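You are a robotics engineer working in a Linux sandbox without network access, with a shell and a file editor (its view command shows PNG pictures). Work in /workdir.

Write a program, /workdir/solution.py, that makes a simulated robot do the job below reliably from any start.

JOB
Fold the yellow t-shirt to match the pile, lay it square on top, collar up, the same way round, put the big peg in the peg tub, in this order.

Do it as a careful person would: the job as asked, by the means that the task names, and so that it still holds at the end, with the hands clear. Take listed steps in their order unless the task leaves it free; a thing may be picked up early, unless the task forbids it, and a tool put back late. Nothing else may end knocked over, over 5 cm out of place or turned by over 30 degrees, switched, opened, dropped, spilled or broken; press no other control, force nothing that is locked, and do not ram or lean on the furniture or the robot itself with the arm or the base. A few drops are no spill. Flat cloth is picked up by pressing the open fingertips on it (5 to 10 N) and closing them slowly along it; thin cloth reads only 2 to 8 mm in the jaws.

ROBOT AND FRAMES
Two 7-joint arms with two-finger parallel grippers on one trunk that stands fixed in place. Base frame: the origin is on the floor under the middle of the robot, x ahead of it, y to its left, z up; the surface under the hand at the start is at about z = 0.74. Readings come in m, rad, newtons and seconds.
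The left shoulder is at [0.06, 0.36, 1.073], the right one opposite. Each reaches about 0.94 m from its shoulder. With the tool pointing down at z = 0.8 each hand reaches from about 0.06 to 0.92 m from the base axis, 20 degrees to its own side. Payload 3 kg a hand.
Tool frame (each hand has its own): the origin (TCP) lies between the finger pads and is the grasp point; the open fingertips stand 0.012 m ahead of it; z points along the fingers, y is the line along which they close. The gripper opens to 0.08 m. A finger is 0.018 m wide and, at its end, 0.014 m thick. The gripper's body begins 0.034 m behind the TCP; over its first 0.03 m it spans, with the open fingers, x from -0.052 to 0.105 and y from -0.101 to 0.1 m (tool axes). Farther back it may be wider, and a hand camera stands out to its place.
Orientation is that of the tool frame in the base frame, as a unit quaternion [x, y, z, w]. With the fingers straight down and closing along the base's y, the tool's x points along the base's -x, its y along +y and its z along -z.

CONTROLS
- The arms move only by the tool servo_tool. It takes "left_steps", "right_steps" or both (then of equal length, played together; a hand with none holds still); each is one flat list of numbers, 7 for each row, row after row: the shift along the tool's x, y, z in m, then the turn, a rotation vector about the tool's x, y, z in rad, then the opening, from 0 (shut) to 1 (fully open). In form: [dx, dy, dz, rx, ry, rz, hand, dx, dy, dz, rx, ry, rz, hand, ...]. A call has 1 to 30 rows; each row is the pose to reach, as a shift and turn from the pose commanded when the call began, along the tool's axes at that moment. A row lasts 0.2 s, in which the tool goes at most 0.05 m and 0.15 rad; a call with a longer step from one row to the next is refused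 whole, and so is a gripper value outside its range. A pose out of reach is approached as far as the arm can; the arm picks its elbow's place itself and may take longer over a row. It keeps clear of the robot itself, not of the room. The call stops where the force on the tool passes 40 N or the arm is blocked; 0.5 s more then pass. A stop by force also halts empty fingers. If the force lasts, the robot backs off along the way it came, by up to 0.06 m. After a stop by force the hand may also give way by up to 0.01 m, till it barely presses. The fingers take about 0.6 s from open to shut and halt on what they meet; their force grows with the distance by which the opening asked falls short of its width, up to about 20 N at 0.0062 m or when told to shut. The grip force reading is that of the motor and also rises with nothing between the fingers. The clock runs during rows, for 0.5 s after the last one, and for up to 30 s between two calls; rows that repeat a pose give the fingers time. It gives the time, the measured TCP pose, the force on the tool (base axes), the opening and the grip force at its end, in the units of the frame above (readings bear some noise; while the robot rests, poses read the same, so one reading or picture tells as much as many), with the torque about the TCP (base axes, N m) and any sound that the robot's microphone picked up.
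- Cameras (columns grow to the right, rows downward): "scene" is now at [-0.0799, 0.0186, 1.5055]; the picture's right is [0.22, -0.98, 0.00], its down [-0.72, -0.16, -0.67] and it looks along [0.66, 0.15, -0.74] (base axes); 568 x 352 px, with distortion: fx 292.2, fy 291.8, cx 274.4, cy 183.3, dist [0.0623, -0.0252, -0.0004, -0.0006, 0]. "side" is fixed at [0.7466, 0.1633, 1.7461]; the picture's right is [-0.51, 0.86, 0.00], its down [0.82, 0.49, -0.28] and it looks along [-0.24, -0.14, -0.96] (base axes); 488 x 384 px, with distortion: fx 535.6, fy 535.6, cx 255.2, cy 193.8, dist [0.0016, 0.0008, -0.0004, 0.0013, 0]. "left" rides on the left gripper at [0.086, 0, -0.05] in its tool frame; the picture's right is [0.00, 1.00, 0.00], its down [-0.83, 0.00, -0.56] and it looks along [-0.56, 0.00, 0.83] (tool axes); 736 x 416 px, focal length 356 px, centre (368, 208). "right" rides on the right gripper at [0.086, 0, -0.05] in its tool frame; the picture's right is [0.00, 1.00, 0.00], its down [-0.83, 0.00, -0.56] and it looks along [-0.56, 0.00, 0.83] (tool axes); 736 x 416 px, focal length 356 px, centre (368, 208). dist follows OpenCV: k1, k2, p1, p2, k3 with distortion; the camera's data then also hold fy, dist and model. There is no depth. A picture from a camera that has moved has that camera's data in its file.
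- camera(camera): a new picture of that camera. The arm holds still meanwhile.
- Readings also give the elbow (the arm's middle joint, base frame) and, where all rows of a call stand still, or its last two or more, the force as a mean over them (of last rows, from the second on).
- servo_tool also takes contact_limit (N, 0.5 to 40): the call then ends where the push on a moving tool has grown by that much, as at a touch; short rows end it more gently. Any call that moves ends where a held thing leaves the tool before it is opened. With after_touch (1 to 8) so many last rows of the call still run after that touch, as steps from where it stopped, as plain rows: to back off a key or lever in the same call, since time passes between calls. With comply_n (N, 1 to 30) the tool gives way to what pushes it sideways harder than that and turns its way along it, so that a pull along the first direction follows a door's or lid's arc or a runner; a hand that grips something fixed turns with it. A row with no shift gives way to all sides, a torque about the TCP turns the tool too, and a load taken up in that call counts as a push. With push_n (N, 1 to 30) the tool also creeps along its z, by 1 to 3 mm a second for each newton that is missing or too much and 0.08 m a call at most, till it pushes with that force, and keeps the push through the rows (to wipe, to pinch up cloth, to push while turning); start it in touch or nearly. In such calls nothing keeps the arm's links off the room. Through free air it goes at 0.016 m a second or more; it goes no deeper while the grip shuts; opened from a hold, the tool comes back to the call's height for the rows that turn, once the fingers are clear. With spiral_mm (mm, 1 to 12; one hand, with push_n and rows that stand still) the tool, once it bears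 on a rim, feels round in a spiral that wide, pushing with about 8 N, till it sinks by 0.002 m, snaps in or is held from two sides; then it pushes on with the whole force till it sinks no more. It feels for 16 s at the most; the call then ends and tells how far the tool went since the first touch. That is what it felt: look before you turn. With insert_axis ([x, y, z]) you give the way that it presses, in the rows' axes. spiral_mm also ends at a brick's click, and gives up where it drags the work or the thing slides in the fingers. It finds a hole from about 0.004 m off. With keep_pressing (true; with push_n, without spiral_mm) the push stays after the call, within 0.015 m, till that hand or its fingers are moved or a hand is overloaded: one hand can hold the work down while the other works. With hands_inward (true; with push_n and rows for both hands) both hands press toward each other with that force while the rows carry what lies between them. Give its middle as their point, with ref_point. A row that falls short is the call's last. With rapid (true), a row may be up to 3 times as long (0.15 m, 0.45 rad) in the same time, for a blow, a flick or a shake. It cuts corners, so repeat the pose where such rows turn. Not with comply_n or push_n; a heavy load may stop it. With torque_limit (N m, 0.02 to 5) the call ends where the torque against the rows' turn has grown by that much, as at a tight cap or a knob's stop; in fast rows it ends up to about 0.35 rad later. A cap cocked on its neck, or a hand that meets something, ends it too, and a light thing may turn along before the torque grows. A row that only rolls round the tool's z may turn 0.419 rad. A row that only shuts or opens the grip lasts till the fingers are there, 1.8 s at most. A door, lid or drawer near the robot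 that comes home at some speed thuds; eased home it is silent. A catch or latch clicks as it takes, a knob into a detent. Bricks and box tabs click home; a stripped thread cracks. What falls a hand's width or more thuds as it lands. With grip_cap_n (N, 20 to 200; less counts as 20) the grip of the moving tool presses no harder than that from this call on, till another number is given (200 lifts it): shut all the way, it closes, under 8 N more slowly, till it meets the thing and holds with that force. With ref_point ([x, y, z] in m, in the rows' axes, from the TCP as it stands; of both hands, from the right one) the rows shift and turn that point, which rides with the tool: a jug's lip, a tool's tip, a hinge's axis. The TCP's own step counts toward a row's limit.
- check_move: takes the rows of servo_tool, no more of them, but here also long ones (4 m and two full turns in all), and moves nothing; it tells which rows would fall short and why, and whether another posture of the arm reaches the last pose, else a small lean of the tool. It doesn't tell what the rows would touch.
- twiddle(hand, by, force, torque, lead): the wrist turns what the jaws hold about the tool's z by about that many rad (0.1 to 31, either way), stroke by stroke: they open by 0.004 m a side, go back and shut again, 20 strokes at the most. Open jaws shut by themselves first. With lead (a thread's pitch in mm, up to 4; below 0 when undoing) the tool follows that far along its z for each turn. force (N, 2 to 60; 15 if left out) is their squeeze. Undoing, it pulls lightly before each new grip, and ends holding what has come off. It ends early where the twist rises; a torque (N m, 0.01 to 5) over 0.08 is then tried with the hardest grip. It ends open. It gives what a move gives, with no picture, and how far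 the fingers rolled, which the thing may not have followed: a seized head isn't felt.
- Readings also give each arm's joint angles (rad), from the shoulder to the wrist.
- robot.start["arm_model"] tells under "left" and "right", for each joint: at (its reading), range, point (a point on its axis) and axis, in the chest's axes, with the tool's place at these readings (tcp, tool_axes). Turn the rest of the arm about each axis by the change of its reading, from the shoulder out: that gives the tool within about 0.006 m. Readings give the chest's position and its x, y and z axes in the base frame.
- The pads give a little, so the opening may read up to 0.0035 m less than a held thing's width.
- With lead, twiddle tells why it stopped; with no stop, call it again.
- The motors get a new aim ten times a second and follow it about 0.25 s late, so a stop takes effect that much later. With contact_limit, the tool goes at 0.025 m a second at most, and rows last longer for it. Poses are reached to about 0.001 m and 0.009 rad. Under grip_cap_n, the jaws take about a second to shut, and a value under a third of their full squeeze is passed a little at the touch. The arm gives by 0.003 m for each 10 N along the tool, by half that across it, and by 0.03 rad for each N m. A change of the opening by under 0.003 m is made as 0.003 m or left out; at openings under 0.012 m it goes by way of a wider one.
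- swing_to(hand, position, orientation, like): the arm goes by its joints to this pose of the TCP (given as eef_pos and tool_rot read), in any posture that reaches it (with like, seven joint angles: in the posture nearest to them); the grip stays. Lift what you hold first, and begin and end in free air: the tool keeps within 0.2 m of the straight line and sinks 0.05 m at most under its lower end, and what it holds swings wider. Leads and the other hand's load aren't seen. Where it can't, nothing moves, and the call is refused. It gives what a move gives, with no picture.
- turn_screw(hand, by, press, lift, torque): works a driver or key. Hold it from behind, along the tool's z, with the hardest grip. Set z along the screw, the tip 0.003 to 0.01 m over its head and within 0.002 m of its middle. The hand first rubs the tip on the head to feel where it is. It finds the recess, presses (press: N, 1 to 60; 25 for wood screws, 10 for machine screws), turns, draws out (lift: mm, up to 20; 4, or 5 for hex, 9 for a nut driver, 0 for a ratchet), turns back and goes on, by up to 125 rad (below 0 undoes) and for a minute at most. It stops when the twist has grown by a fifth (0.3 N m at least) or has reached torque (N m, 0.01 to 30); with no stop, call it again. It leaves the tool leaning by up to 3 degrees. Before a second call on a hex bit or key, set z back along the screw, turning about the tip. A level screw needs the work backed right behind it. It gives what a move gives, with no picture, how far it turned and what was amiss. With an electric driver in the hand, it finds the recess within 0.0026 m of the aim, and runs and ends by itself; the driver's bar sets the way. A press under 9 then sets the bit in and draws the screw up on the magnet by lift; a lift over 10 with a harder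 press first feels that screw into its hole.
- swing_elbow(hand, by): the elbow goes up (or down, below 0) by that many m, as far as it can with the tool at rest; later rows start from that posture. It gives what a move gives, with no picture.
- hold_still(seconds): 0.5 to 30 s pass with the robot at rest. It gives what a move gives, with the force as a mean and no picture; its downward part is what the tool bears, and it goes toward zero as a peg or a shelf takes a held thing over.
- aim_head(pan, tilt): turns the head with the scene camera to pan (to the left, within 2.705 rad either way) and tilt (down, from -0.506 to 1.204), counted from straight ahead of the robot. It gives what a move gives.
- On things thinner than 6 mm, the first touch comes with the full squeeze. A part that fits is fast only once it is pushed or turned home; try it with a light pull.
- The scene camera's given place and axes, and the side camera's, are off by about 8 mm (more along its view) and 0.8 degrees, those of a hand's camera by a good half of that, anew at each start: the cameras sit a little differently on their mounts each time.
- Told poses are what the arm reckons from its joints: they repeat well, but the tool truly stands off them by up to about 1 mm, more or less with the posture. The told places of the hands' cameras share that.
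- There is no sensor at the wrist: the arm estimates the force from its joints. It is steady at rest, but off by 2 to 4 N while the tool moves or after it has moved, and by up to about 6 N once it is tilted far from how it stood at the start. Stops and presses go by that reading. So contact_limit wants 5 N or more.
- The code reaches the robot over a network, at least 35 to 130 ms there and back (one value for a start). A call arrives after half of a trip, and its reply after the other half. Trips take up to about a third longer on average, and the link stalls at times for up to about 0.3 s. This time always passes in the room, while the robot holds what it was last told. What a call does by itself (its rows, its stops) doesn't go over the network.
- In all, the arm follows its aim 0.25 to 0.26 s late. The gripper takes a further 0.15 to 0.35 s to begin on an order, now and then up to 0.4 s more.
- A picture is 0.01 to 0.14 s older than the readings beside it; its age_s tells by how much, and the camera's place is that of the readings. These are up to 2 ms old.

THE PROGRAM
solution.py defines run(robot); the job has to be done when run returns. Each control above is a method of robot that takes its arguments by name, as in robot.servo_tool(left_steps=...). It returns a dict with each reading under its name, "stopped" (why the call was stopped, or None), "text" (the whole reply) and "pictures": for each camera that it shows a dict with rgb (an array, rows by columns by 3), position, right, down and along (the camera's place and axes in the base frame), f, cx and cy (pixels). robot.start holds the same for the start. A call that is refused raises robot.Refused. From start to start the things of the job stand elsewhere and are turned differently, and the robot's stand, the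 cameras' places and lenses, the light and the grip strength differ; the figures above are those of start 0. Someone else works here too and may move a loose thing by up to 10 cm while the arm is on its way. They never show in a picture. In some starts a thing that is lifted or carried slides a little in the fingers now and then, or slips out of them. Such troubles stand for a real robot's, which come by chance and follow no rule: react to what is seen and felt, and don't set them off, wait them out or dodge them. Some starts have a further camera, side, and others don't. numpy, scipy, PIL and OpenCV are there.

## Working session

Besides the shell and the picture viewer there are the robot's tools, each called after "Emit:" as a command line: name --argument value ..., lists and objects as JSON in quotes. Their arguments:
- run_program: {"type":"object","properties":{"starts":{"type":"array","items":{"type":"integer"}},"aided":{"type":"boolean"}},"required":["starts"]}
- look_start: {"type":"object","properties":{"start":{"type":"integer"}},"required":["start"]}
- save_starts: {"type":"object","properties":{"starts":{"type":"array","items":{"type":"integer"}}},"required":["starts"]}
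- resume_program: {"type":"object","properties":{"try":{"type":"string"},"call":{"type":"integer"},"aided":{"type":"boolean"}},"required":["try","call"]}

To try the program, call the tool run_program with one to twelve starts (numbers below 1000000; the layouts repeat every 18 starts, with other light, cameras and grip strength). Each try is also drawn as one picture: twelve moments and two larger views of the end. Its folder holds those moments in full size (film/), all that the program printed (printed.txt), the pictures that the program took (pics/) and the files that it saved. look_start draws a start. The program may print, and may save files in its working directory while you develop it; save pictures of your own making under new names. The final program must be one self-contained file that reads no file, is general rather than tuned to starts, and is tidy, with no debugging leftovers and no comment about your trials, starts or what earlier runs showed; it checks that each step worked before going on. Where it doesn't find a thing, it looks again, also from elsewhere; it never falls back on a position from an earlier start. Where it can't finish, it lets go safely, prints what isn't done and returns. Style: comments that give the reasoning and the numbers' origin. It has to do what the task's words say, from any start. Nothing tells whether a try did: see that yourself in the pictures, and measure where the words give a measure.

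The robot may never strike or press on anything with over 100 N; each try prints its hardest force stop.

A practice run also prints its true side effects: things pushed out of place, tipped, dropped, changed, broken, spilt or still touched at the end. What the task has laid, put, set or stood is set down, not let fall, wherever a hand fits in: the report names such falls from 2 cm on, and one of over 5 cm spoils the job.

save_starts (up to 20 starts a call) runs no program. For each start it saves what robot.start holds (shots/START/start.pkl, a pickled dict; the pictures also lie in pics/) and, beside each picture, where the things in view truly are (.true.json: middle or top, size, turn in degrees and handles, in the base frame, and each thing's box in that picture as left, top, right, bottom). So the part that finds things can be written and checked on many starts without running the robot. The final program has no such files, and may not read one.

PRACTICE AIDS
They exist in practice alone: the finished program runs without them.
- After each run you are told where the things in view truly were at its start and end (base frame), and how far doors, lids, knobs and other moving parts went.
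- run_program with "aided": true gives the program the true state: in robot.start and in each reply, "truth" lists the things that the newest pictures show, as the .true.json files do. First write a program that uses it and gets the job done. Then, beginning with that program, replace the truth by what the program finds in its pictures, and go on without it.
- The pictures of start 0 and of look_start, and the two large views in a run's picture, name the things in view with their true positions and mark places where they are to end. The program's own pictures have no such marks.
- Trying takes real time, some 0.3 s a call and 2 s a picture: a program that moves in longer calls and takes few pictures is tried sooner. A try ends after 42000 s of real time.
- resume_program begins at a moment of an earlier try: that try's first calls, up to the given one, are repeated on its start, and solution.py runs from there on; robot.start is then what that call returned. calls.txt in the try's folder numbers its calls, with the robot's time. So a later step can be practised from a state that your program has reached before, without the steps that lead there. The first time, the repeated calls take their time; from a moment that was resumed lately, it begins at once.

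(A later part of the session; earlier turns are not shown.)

View /workdir/pics/a.jpg

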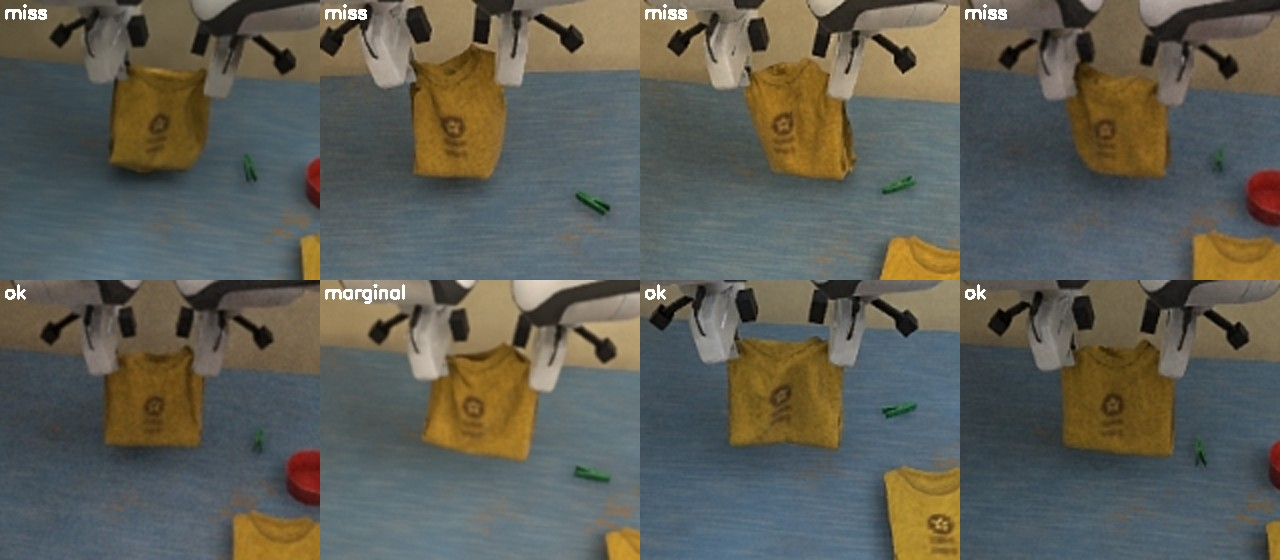

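```bash
cd /workdir; cat build.sh; wc -l src/*.py; cat src/p1.py
```

```text
#!/bin/bash
# build.sh dev [extra.py] | final
cd /workdir/src
if [ "$1" = final ]; then cat p1.py p2.py p3.py | grep -v '#DEV' > ../solution.py
else cat p1.py p2.py p3.py dbg.py $2 > ../solution.py; fi
python3 -m py_compile ../solution.py && wc -l ../solution.py
   33 src/dbg.py
  354 src/p1.py
  204 src/p2.py
  725 src/p3.py
   15 src/x_first.py
    7 src/x_fold.py
   57 src/x_pack.py
   13 src/x_peg.py
   32 src/x_reach.py
   33 src/x_reach2.py
   26 src/x_reach3.py
   11 src/x_stack.py
   11 src/x_sweep.py
 1521 total
"""Fold the yellow t-shirt, lay it on the pile, then put the big peg in the tub.

The shirt is spread by its sleeves and then by its hem, till it lies face down with the
collar toward the robot. Both sides are folded in and the shoulders are carried over onto
the hem, which brings the chest to the top. The package is then pinched at its open end
and laid on the pile. If it is not neat, on the table or on the pile, it is folded anew.
Every step is planned on a fresh picture from above and checked on the next one.
Lengths are in m and angles in rad, in the base frame.
"""
import re
from contextlib import suppress

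import cv2
import numpy as np
from scipy.optimize import least_squares
from scipy.spatial.transform import Rotation

HANDS = ("left", "right")
SIDE, OTHER = {"left": 1, "right": -1}, {"left": "right", "right": "left"}
SHOULDER = {"left": np.array([0.06, 0.36]), "right": np.array([0.06, -0.36])}
AHEAD, LEFT = np.array([1.0, 0.0]), np.array([0.0, 1.0])
TABLE_Z = 0.74
FINGERTIP = 0.012       # the fingertips stand this far ahead of the TCP
WIDE = 0.08             # the gripper's full opening

# Sizes of the things, as measured in pictures from above.
BODY_WIDTH = 0.32       # the flat shirt, from side seam to side seam
SHIRT_LENGTH = 0.435    # from the hem to the tips of the collar
SLEEVE_SPAN = 0.45      # between pinches at the sleeves' ends: spread, but not stretched
TUB_RADIUS, TUB_RIM, TUB_FLOOR = 0.06, TABLE_Z + 0.05, TABLE_Z + 0.004
PEG_LENGTH, PEG_HEIGHT = 0.072, 0.016
SHIRT_THICKNESS = 0.055     # freshly folded, before it settles


class Setback(Exception):
    """A step did not work. The caller lets go, looks again and tries anew."""


def unit(v):
    return np.asarray(v, float) / np.linalg.norm(v)


def heading(angle):
    return np.array([np.cos(angle), np.sin(angle)])


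def bearing(v):
    return float(np.arctan2(v[1], v[0]))


def across(v):
    """The direction a quarter turn to the left of v."""
    return np.array([-v[1], v[0]])


def at(xy, z):
    return np.array([xy[0], xy[1], z], float)


# ---------------------------------------------------------------- pictures as maps

# Pictures are redrawn as maps of a level plane, 2 mm a cell, with x up and y to the left.
MAP_CORNER, CELL, MAP_SHAPE = np.array([1.15, 0.95]), 0.002, (500, 850)


def cell_to_xy(column_row):
    return MAP_CORNER - np.asarray(column_row, float)[..., ::-1] * CELL


GRID = cell_to_xy(np.dstack(np.meshgrid(np.arange(MAP_SHAPE[1]), np.arange(MAP_SHAPE[0]))))


def to_pixel(camera, xy, z):
    d = np.concatenate([xy, np.full(xy.shape[:-1] + (1,), z)], -1) - camera["position"]
    depth = np.maximum(d @ camera["along"], 1e-3)
    return np.stack([camera["cx"] + camera["f"] * (d @ camera["right"]) / depth,
                     camera["cy"] + camera["f"] * (d @ camera["down"]) / depth], -1)


def to_plane(camera, pixel, z):
    ray = ((pixel[..., :1] - camera["cx"]) / camera["f"] * camera["right"]
           + (pixel[..., 1:] - camera["cy"]) / camera["f"] * camera["down"] + camera["along"])
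    return (camera["position"] + ray * (z - camera["position"][2]) / ray[..., 2:])[..., :2]


def as_map(camera, z):
    """The picture as a map, true for what lies at height z. Unseen cells read 1."""
    pixel = to_pixel(camera, GRID, z).astype(np.float32)
    return cv2.remap(camera["rgb"].astype(np.float32), pixel[..., 0], pixel[..., 1], cv2.INTER_LINEAR) + 1


def channels(image, blur=0.8):
    return cv2.split(cv2.GaussianBlur(image, (0, 0), blur))


# Colours are told by the ratios of their channels, which neither shade nor exposure changes.
def is_yellow(image):
    r, g, b = channels(image)       # blue/green is 0.3 on the shirts and 1.2 on the table
    return (b < 0.58 * g) & (g > 0.56 * r) & (g < 0.97 * r) & (r > 35)


def is_green(image):
    r, g, b = channels(image, 0.6)
    return (g > 1.3 * r) & (g > 1.1 * b) & (g > 30)


def is_red(image):
    r, g, b = channels(image)
    return (g < 0.55 * r) & (b < 0.6 * r) & (b > 0.55 * g) & (r > 35)


def is_table(image):
    r, g, b = channels(image, 2)
    return (b > 0.88 * r) & (r + g + b > 100)


def disc(radius):
    n = 2 * int(round(radius / CELL)) + 1
    return cv2.getStructuringElement(cv2.MORPH_ELLIPSE, (n, n))


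def morph(mask, how, radius):
    return cv2.morphologyEx(mask.astype(np.uint8), how, disc(radius)) > 0


def area(mask):
    return np.count_nonzero(mask) * CELL ** 2


def patches(mask, least):
    """The connected parts of a mask with their holes filled, the largest first."""
    contours = cv2.findContours(mask.astype(np.uint8), cv2.RETR_EXTERNAL, cv2.CHAIN_APPROX_NONE)[0]
    large = [c for c in contours if cv2.contourArea(c) * CELL ** 2 > least]
    return [cv2.drawContours(np.zeros(MAP_SHAPE, np.uint8), [c], 0, 1, -1) > 0
            for c in sorted(large, key=cv2.contourArea, reverse=True)]


def outline(mask):
    contours = cv2.findContours(mask.astype(np.uint8), cv2.RETR_EXTERNAL, cv2.CHAIN_APPROX_NONE)[0]
    return cell_to_xy(max(contours, key=len)[:, 0])


# ---------------------------------------------------------------- the hand cameras' mounts

def remounted(camera, error):
    """The camera, shifted by error[:3] and turned by error[3:] in its own axes."""
    axes = np.array([camera["right"], camera["down"], camera["along"]], float)
    right, down, along = Rotation.from_rotvec(error[3:]).as_matrix().T @ axes
    return dict(camera, position=np.asarray(camera["position"]) + error[:3] @ axes,
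                right=right, down=down, along=along)


def table_grain(camera):
    """The fine pattern of the bare table, and where the table is bare."""
    image = as_map(camera, TABLE_Z)
    light = np.log(image[..., 0] + 0.5 * image[..., 1] + 4)
    grain = cv2.GaussianBlur(light, (0, 0), 0.9) - cv2.GaussianBlur(light, (0, 0), 4)
    bare = morph(is_table(image), cv2.MORPH_CLOSE, 0.012) & (np.abs(grain) < 0.28)
    bare = morph(bare, cv2.MORPH_ERODE, 0.012)
    return grain * bare, bare


def match_grain(first, second, half=20, search=14):
    """Rows of: a place in the first map, the same in the second, how sharply x and y are fixed."""
    found, reach = [], half + search
    for row in range(reach, MAP_SHAPE[0] - reach, half):
        for column in range(reach, MAP_SHAPE[1] - reach, half):
            tile = np.s_[row - half:row + half + 1, column - half:column + half + 1]
            if min(first[1][tile].mean(), second[1][tile].mean()) < 0.9:
                continue
            around = second[0][row - reach:row + reach + 1, column - reach:column + reach + 1]
            fit = cv2.matchTemplate(around, first[0][tile], cv2.TM_CCOEFF_NORMED)
            i, j = np.unravel_index(fit.argmax(), fit.shape)
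            if fit[i, j] < 0.6 or min(i, j) < 1 or max(i, j) >= 2 * search:
                continue
            before, after = np.array([fit[i, j - 1], fit[i - 1, j]]), np.array([fit[i, j + 1], fit[i + 1, j]])
            sharp = 2 * fit[i, j] - before - after + 1e-6
            shift = (after - before) / (2 * sharp) + [j - search, i - search]
            found.append(np.r_[cell_to_xy([column, row]), cell_to_xy(shift + [column, row]), np.sqrt(sharp[::-1])])
    return np.array(found).reshape(-1, 6)


def mount_error(cameras):
    """How a hand's camera sits on its mount: the error that makes its views of the table agree.

    Left alone it misplaces things by up to 1 cm, too much for pinching a cloth's edge.
    """
    grains, pairs = [table_grain(c) for c in cameras], []
    for i in range(len(cameras)):
        for j in range(i):
            m = match_grain(grains[i], grains[j])
            pairs.append((i, j, to_pixel(cameras[i], m[:, :2], TABLE_Z),
                          to_pixel(cameras[j], m[:, 2:4], TABLE_Z), m[:, 4:]))

    def misfit(error):
        seen = [remounted(c, error) for c in cameras]
        gaps = [((to_plane(seen[i], a, TABLE_Z) - to_plane(seen[j], b, TABLE_Z)) * weight / 0.0004).ravel()
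                for i, j, a, b, weight in pairs]
        # The stated errors of the mount (5 mm, 0.008 rad) hold the answer where matches are few.
        return np.concatenate(gaps + [error[:3] / 0.005, error[3:] / 0.008])

    return least_squares(misfit, np.zeros(6), loss="soft_l1", x_scale=0.005).x


# ---------------------------------------------------------------- shapes

class Frame:
    """Axes on the table: u along a thing, v to the left of that."""

    def __init__(self, origin, along):
        self.origin, self.along = np.asarray(origin, float), unit(along)
        self.left = across(self.along)

    def local(self, xy):
        return (xy - self.origin) @ self.along, (xy - self.origin) @ self.left

    def place(self, u, v):
        return self.origin + u * self.along + v * self.left


def fit_box(mask):
    """The tightest rectangle round a mask: its frame (along its longer side, pointing ahead), length, width."""
    centre, size, degrees = cv2.minAreaRect(outline(mask).astype(np.float32))
    along = heading(np.radians(degrees) + (0 if size[0] >= size[1] else np.pi / 2))
    return Frame(centre, along if along[0] >= 0 else -along), max(size), min(size)


def fit_square(mask, along):
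    """The same for a shape that is nearly square: its frame points roughly `along`."""
    frame, length, width = fit_box(mask)
    if abs(frame.along @ along) < 0.7:
        frame, length, width = Frame(frame.origin, frame.left), width, length
    return Frame(frame.origin, frame.along * np.sign(frame.along @ along)), length, width


def find_print(image, cloth):
    """The chest print within a cloth: darker than the cloth round it and, unlike shade, less yellow."""
    r, g, b = channels(image)
    inside = morph(cloth, cv2.MORPH_ERODE, 0.012)
    if not inside.any():
        return inside
    around = cv2.morphologyEx(g, cv2.MORPH_CLOSE, disc(0.016))
    dark = inside & (g < 0.72 * around) & (b / g > 1.2 * np.median((b / g)[inside]) + 0.03)
    return morph(dark, cv2.MORPH_OPEN, 0.002)


def print_middle(image, cloth):
    """The middle of the print's emblem, which is its largest patch, or None."""
    printed = find_print(image, cloth)
    if area(printed) < 0.0002:
        return None
    return GRID[patches(morph(printed, cv2.MORPH_CLOSE, 0.004), 0)[0]].mean(0)


def find_hem(mask):
    """The hem, if the cloth ends somewhere in a square U as wide as the body.

    Gives a frame in the middle of the hem that points away from the collar, and the width.
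    """
    edge, best = outline(mask), (0.0045, None)      # a hem's outline keeps within 3 mm of the U
    for angle in np.radians(np.arange(360)):
        u, v = edge @ heading(angle), edge @ across(heading(angle))
        end = np.percentile(u, 96)
        lower = u > end - 0.18
        flanks = v[lower & (u < end - 0.03)]
        if len(flanks) < 40:
            continue
        right, left = np.percentile(flanks, [25, 75])
        miss = np.minimum(np.abs(u - end), np.minimum(np.abs(v - right), np.abs(v - left)))
        score = np.minimum(miss[lower], 0.03).mean()
        if 0.85 < (left - right) / BODY_WIDTH < 1.1 and score < best[0]:
            middle = end * heading(angle) + (left + right) / 2 * across(heading(angle))
            best = (score, (Frame(middle, heading(angle)), left - right))
    note("hem score %.4f" % best[0]) #DEV
    return best[1]


def side_edge(mask, frame, u, side):
    """The v of the cloth's left (side 1) or right (side -1) edge at u; 0 where there is no cloth."""
    us, vs = frame.local(GRID[mask])
    near = np.abs(us - u) < 0.006
    return side * (side * vs[near]).max() if near.any() else 0.0


def folded_edge(mask, frame, side):
    """A frame along one side of the shirt with its origin level with the hem, if that side is straight."""
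    us = np.linspace(-0.03, -0.38, 15)
    vs = np.array([side_edge(mask, frame, u, side) for u in us])
    slope, offset = np.polyfit(us, vs, 1)
    if np.abs(vs - slope * us - offset).max() > 0.015:
        return None
    edge = Frame(frame.place(0, offset), frame.along + slope * frame.left)
    return Frame(edge.place(np.percentile(edge.local(outline(mask))[0], 95), 0), edge.along)


def collar_edge(mask, frame, v):
    """The u of the cloth's edge at the collar end, at v."""
    us, vs = frame.local(GRID[mask])
    near = np.abs(vs - v) < 0.002
    return us[near].min() if near.any() else np.nan


def find_collar(mask, frame):
    """The u of the collar's tips, the v of its middle, and how far its outline is from a flat one's."""
    vs = np.arange(-0.13, 0.13, 0.003)
    seen = np.array([collar_edge(mask, frame, v) for v in vs])
    fits = []
    for middle in np.arange(-0.045, 0.045, 0.002):
        d = np.abs(vs - middle)
        # Tips 0.055 m from the middle, the nape 0.018 m deep, the shoulders sloping by 1 in 2.
        shape = np.where(d < 0.055, 0.018 * (1 - (d / 0.055) ** 2), 0.5 * (d - 0.055))
        gap = (seen - shape)[(d < 0.075) & np.isfinite(seen)]
        if len(gap) > 35:
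            fits.append((np.abs(gap - np.median(gap)).mean(), np.median(gap), middle))
    misfit, tips, middle = min(fits, default=(np.inf, 0.0, 0.0))
    return tips, middle, misfit


def farthest_corner(mask, toward=np.zeros(2), outward=1.0):
    """The corner that scores most by its distance from the middle and along `toward`; and the way in from it."""
    edge, cloth = outline(mask), GRID[mask]
    off = edge - cloth.mean(0)
    tip = edge[np.argmax(outward * np.linalg.norm(off, axis=1) + off @ toward)]
    return tip, unit(cloth[np.linalg.norm(cloth - tip, axis=1) < 0.06].mean(0) - tip)


def spot_within(mask, wish, depth):
    """The place nearest to `wish` that is at least `depth` inside the cloth."""
    inner = GRID[morph(mask, cv2.MORPH_ERODE, depth)]
    if not len(inner):
        raise Setback("too little of the cloth is in sight")
    return inner[np.argmin(np.linalg.norm(inner - wish, axis=1))]


def find_peg(camera, within):
    """The frame of the largest green bar in that part of the map, or None."""
    green = is_green(as_map(camera, TABLE_Z + 0.7 * PEG_HEIGHT)) & within
    for patch in patches(morph(green, cv2.MORPH_CLOSE, 0.006), 0.0003):
        frame, length, width = fit_box(patch)
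        if 0.7 < length / PEG_LENGTH < 1.35 and width < 0.6 * length:
            return frame
    return None


def find_tub(camera, within):
    """The middle of the red tub's rim, or None."""
    red = is_red(as_map(camera, TUB_RIM)) & within
    for patch in patches(morph(red, cv2.MORPH_CLOSE, 0.006), 0.004):
        edge, start = outline(patch), GRID[patch].mean(0)
        # On the camera's side the outline is the tub's foot; a robust fit keeps to the rim.
        fit = least_squares(lambda c: np.linalg.norm(edge - c, axis=1) - TUB_RADIUS, start, loss="cauchy", f_scale=0.002)
        if np.mean(np.abs(fit.fun) < 0.004) > 0.4:
            return fit.x
    return None
```

```bash
cd /workdir; cat src/p2.py; cat src/dbg.py; cat dev/ed.py
```

```text
# ---------------------------------------------------------------- the arms

def tool(yaw, lean=(0.0, 0.0)):
    """Fingers down and the camera looking along yaw; lean swings the fingers that way, by its length."""
    return (Rotation.from_rotvec([lean[1], -lean[0], 0.0]) * Rotation.from_euler("z", yaw)
            * Rotation.from_quat([0, 1, 0, 0]))


def tool_at(hand, place, yaw, level=False, lean=(0.0, 0.0)):
    """The tool at a place (xy on the table, or xyz), with that lean and as little more as its reach asks for.

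    Upright, a hand reaches 0.79 m from its shoulder's axis at z = 0.86 and less above and below
    (0.72 m of arm swing round the shoulder); low down it needs 0.32 m at least. A lean of 1 rad
    adds 0.17 m to either. With `level` it leans only round the line on which the fingers close.
    """
    out, z = np.asarray(place[:2]) - SHOULDER[hand], place[2] if len(place) > 2 else TABLE_Z
    way, lean = unit(out), np.asarray(lean, float)
    radius, reach = np.linalg.norm(out) - 0.17 * lean @ way, 0.072 + np.sqrt(0.72 ** 2 - (z - 0.86) ** 2)
    more = (max(radius - reach, 0) + (min(radius - 0.32, 0) if z < 1.0 else 0)) / 0.17
    if level and abs(way @ heading(yaw)) > 0.6:
        more, way = more / (way @ heading(yaw)), heading(yaw)
    lean = lean + more * way
    # Past 0.3 rad the gripper's body would come down on the table, past 0.25 rad its camera.
    limit = min((0.25 if lean @ heading(yaw) > 0.2 else 0.33) + 3 * max(z - 0.76, 0), 0.9)
    return tool(yaw, lean * min(1, limit / (np.linalg.norm(lean) + 1e-9)))


def easy_yaw(hand, xy, yaw):
    """This yaw or its opposite, whichever leaves the wrist clear of its limits."""
    middle = bearing(xy - SHOULDER[hand]) - SIDE[hand] * np.pi / 4
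    off = (yaw - middle + np.pi) % (2 * np.pi) - np.pi
    return middle + (off if abs(off) < 2.2 else off - np.sign(off) * np.pi)


def hand_hull(opening):
    """Points on the underside of the gripper's body and on its fingers, in the tool's axes."""
    body = [(x, y, -0.034) for x in np.linspace(-0.052, 0.105, 9) for y in np.linspace(-0.101, 0.101, 11)]
    fingers = [(x, side * (opening / 2 + thick), z) for x in (-0.009, 0.009) for side in (-1, 1)
               for thick, z in ((0, FINGERTIP), (0.014, FINGERTIP), (0.022, -0.012), (0.03, -0.03))]
    return np.array(body), np.array(fingers)


class Arms:
    """Moves in the base frame. A way is a list of (position, rotation, opening); None keeps the last."""

    def __init__(self, robot):
        self.robot, self.now = robot, robot.start
        self.model = robot.start["arm_model"]
        self.opening = {h: min(robot.start[h + "_opening"], WIDE) for h in HANDS}
        self.mount = {h: np.zeros(6) for h in HANDS}
        self.pressing = {}      # rows count from the pose asked, which a pressing hand stands short of

    def pose(self, hand):
        return np.array(self.now[hand + "_eef_pos"]), Rotation.from_quat(self.now[hand + "_tool_rot"])

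    def gap(self, hand):
        return self.now[hand + "_opening"]

    def holds(self, hand):
        """Shut jaws read 0 when empty and 2 mm or more on cloth."""
        return self.opening[hand] == 0 and self.gap(hand) > 0.0008

    def picture(self, hand):
        reply = self.robot.camera(camera=hand)
        tell_truth(reply) #DEV
        return remounted(reply["pictures"][hand], self.mount[hand])

    def posture(self, hand, position, rotation):
        """Joint angles that reach a pose with the elbow straight up, and by how much they miss it."""
        model = self.model[hand]
        chest, limits, axes = np.array(self.now["chest position"]), np.array(model["range"]), np.array(model["axis"])

        def misfit(angles):
            turn, shift = np.eye(3), chest.copy()
            steps = Rotation.from_rotvec(axes * (angles - model["at"])[:, None]).as_matrix()
            for point, step in zip(np.array(model["point"]), steps):
                shift, turn = shift + turn @ (point - step @ point), turn @ step
            twist = Rotation.from_matrix(model["tool_axes"] @ turn.T @ rotation.as_matrix()).as_rotvec()
            return np.r_[turn @ model["tcp"] + shift - position, 0.3 * twist, 0.003 * angles[2]]

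        low, high = limits[:, 0] + 0.05, limits[:, 1] - 0.05
        base = bearing(position[:2] - SHOULDER[hand]) * axes[0][2]
        fits = [least_squares(misfit, np.clip([base, 0.3, 0, 2, 0, 0.8, wrist], low + 0.01, high - 0.01),
                              bounds=(low, high), max_nfev=60) for wrist in (-2.3, 0.7)]
        best = min(fits, key=lambda fit: fit.cost)
        return best.x, np.linalg.norm(best.fun[:6])

    def rows(self, ways, step):
        """Cuts ways of equal length into rows that the hands play together."""
        last = {h: (*self.pose(h), self.opening[h]) for h in ways}
        rows = {h: [] for h in ways}
        for goals in zip(*ways.values()):
            legs, count = {}, 1
            for hand, goal in zip(ways, goals):
                goal = [old if new is None else new for old, new in zip(last[hand], (*goal, None, None))]
                goal[0] = np.asarray(goal[0], float)
                shift, turn = goal[0] - last[hand][0], (last[hand][1].inv() * goal[1]).as_rotvec()
                count = max(count, int(np.ceil(max(np.linalg.norm(shift) / step, np.linalg.norm(turn) / 0.13))))
                legs[hand], last[hand] = (last[hand], shift, turn, goal[2]), goal
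            for hand, ((position, rotation, _), shift, turn, opening) in legs.items():
                rows[hand] += [(position + t * shift, rotation * Rotation.from_rotvec(t * turn), opening)
                               for t in np.arange(1, count + 1) / count]
        return rows

    def encode(self, rows):
        steps = {}
        for hand, poses in rows.items():
            origin, rotation = self.pressing.get(hand) or self.pose(hand)
            back = rotation.inv()
            steps[hand + "_steps"] = [float(x) for p, r, opening in poses
                                      for x in (*back.apply(p - origin), *(back * r).as_rotvec(), opening / WIDE)]
        return steps

    def can_move(self, ways):
        """Whether the robot finds these ways in reach and its arms clear of each other."""
        return "short" not in self.robot.check_move(**self.encode(self.rows(ways, 0.1)))["text"]

    def move(self, ways, step=0.045, press=False, shortfalls=8, **options):
        """Plays the ways; a row lasts 0.2 s. With contact_limit, tells whether a touch ended them."""
        rows = self.rows(ways, step)
        done, count = 0, len(next(iter(rows.values())))
        while done < count:
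            part = {h: r[done:done + 30] for h, r in rows.items()}
            try:
                self.now = self.robot.servo_tool(**self.encode(part), **options)
            except self.robot.Refused as why:
                raise Setback(f"a move was refused: {why}")
            tell_state(self) #DEV
            # A row that falls short ends the call. If it is by little, the rest is still played.
            short = re.search(r"as far as the arm can: row (\d+)", self.now["text"])
            played = int(short.group(1)) if short else min(30, count - done)
            done += played
            last = {h: poses[played - 1] for h, poses in part.items()}
            for hand, (position, rotation, opening) in last.items():
                self.opening[hand] = opening
                self.pressing[hand] = (position, rotation) if press and not (short or self.now["stopped"]) else None
            if self.now["stopped"]:
                if "contact_limit" in options and "left the tool" not in self.now["stopped"]:
                    return True
                raise Setback(f"a move was stopped: {self.now['stopped']}")
            for hand, (position, rotation, _) in last.items():
                if (np.linalg.norm(self.pose(hand)[0] - position) > 0.03
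                        or (self.pose(hand)[1].inv() * rotation).magnitude() > 0.25):
                    raise Setback(f"the {hand} hand fell short of its goal")
            if short and done < count:
                if not shortfalls:
                    raise Setback("the way leads out of reach")
                return self.move({h: r[done:] for h, r in rows.items()}, step + 1e-4, press, shortfalls - 1, **options)
        return False

    def carry(self, ways, step=0.045):
        """A move with something in each of these hands, which must still be there after it."""
        self.move(ways, step)
        if not all(self.holds(hand) for hand in ways):
            raise Setback("it slipped out of the fingers")

    def work_jaws(self, openings, count=4, heights=None, **options):
        """Opens or shuts the jaws on the spot, the hands pressing down to `heights` if those are given.

        A row that only works the jaws lasts till they arrive, and on cloth they never do;
        a roll to and fro of under a degree keeps the rows at their 0.2 s.
        """
        ways = {}
        for hand, opening in openings.items():
            position, rotation = self.pressing.get(hand) or self.pose(hand)
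            position = at(position, heights[hand]) if heights else position
            ways[hand] = [(position, rotation * Rotation.from_rotvec([0, 0, 0.012 * (i % 2)]),
                           None if heights and i == 0 else opening) for i in range(count + 1)]
        self.move(ways, press=True, **options)

    def swing(self, hand, position, rotation):
        """Takes an empty hand through free air, ending elbow up: left to itself the elbow drifts inward."""
        position = np.asarray(position, float)
        like = self.posture(hand, position, rotation)[0]
        try:
            self.now = self.robot.swing_to(hand=hand, position=position.tolist(), like=like.tolist(),
                                           orientation=rotation.as_quat().tolist())
            self.pressing[hand] = None
            tell_state(self, "swing") #DEV
        except self.robot.Refused:
            note("swing refused") #DEV
            pass        # the straight move below takes its place
        else:
            if self.now["stopped"]:
                raise Setback(f"a swing was stopped: {self.now['stopped']}")
        if np.linalg.norm(self.pose(hand)[0] - position) > 0.01:
            self.move({hand: [(position, rotation)]})

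    def rise(self, height=0.90, opening=None):
        """Lifts every hand that is lower straight up: a swing may sag 0.05 m, and the pile reaches 0.83 m."""
        left, right = self.pose("left")[0], self.pose("right")[0]
        if right[1] > left[1] - 0.08 and right[0] < left[0] - 0.15 and right[2] < 0.86:
            # The right hand is under the left forearm: that goes up first, and the right leaves sideways.
            self.move({"left": [(at(left, max(left[2], 0.95)),), (None,)],
                       "right": [(at(right, max(right[2], 0.80)),), ((0.42, -0.06, 0.88), tool(0))]})
        ways = {}
        for hand in HANDS:
            position, rotation = self.pose(hand)
            if position[2] < height - 0.005:
                ways[hand] = [(at(position, height), None, opening)]
        if ways:
            self.move(ways)


import os, time, pickle
T0=time.time(); LOG=open('log.txt','a'); START=int(os.getcwd().split('start')[-1].split('_')[0])
def _f(a):
    if isinstance(a,(float,np.floating)): return '%.4f'%a
    if isinstance(a,(tuple,list,np.ndarray)): return '['+' '.join(_f(x) for x in a)+']'
    return str(a)
def note(*a): print('[%4.0f]'%(time.time()-T0),*[_f(x) for x in a],file=LOG,flush=True)
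def tell_state(arms,tag='move'):
    L=arms.now
    note(' ',tag,'t=%.1f'%L['time_s'],*['%s %s F%s o%.1f g%.0f q%s|'%(h[0],np.round(L[h+'_eef_pos'],3),np.round(L[h+'_force']).astype(int),1000*L[h+'_opening'],L[h+'_gripper_force'],np.round(L[h+'_joint angles'],1)[[0,1,2,4]]) for h in HANDS],(L.get('stopped') or '')[:90],*[l[:150] for l in L['text'].split('\n') if 'short' in l or 'sound' in l or 'thud' in l])
def tell_truth(o):
    for t in o.get('truth') or []:
        if t['name']=='yellow t-shirt': note('TRUTH',str([t['own_corners'],t['neck'],t['lies_open'],t.get('top_z'),'C',t['corners']]).replace(', ',' ').replace('0.','.'))
        if t['name'] in ('big peg','peg tub') and 'centre' in t and PEGT: note('   T',t['name'],t['centre'],t['yaw'],t['tilt'])
PEGT=False
def peek(job,cam='scene'): tell_truth(job.arms.robot.camera(camera=cam))
def checkpoint(job,tag):
    note('CHECKPOINT',tag,'t=%.1f'%job.arms.now['time_s'])
    d={k:v for k,v in job.__dict__.items() if k!='arms'}; d={k:((v.origin,v.along) if isinstance(v,Frame) else v) for k,v in d.items()}
    pickle.dump((d,job.arms.mount,job.arms.model),open('state.pkl','wb'))
def restore(robot,run):
    d,mount,model=pickle.load(open(f'/workdir/runs/{run}/state.pkl','rb')); robot.start['arm_model']=model
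    job=Job(robot); job.__dict__.update(d); job.__dict__.update({k:Frame(*v) for k,v in d.items() if isinstance(v,tuple)}); job.arms.mount=mount
    for h in HANDS:
        if robot.start[h+'_gripper_force']>4: job.arms.opening[h]=0
    return job
_run=run
def run(robot):
    import traceback
    try: _run(robot)
    except Exception: note('SETBACK CRASH',traceback.format_exc()[-600:])
def sub(path, a, b, n=1):
    s=open(path).read(); assert s.count(a)>=1,(path,a[:60]); assert n==0 or s.count(a)==n,(path,a[:60],s.count(a)); open(path,'w').write(s.replace(a,b))
def between(path, a, b, new):
    s=open(path).read(); i=s.index(a); j=s.index(b,i) if b else len(s); open(path,'w').write(s[:i]+new+s[j:])
P1,P2,P3='/workdir/src/p1.py','/workdir/src/p2.py','/workdir/src/p3.py'
```

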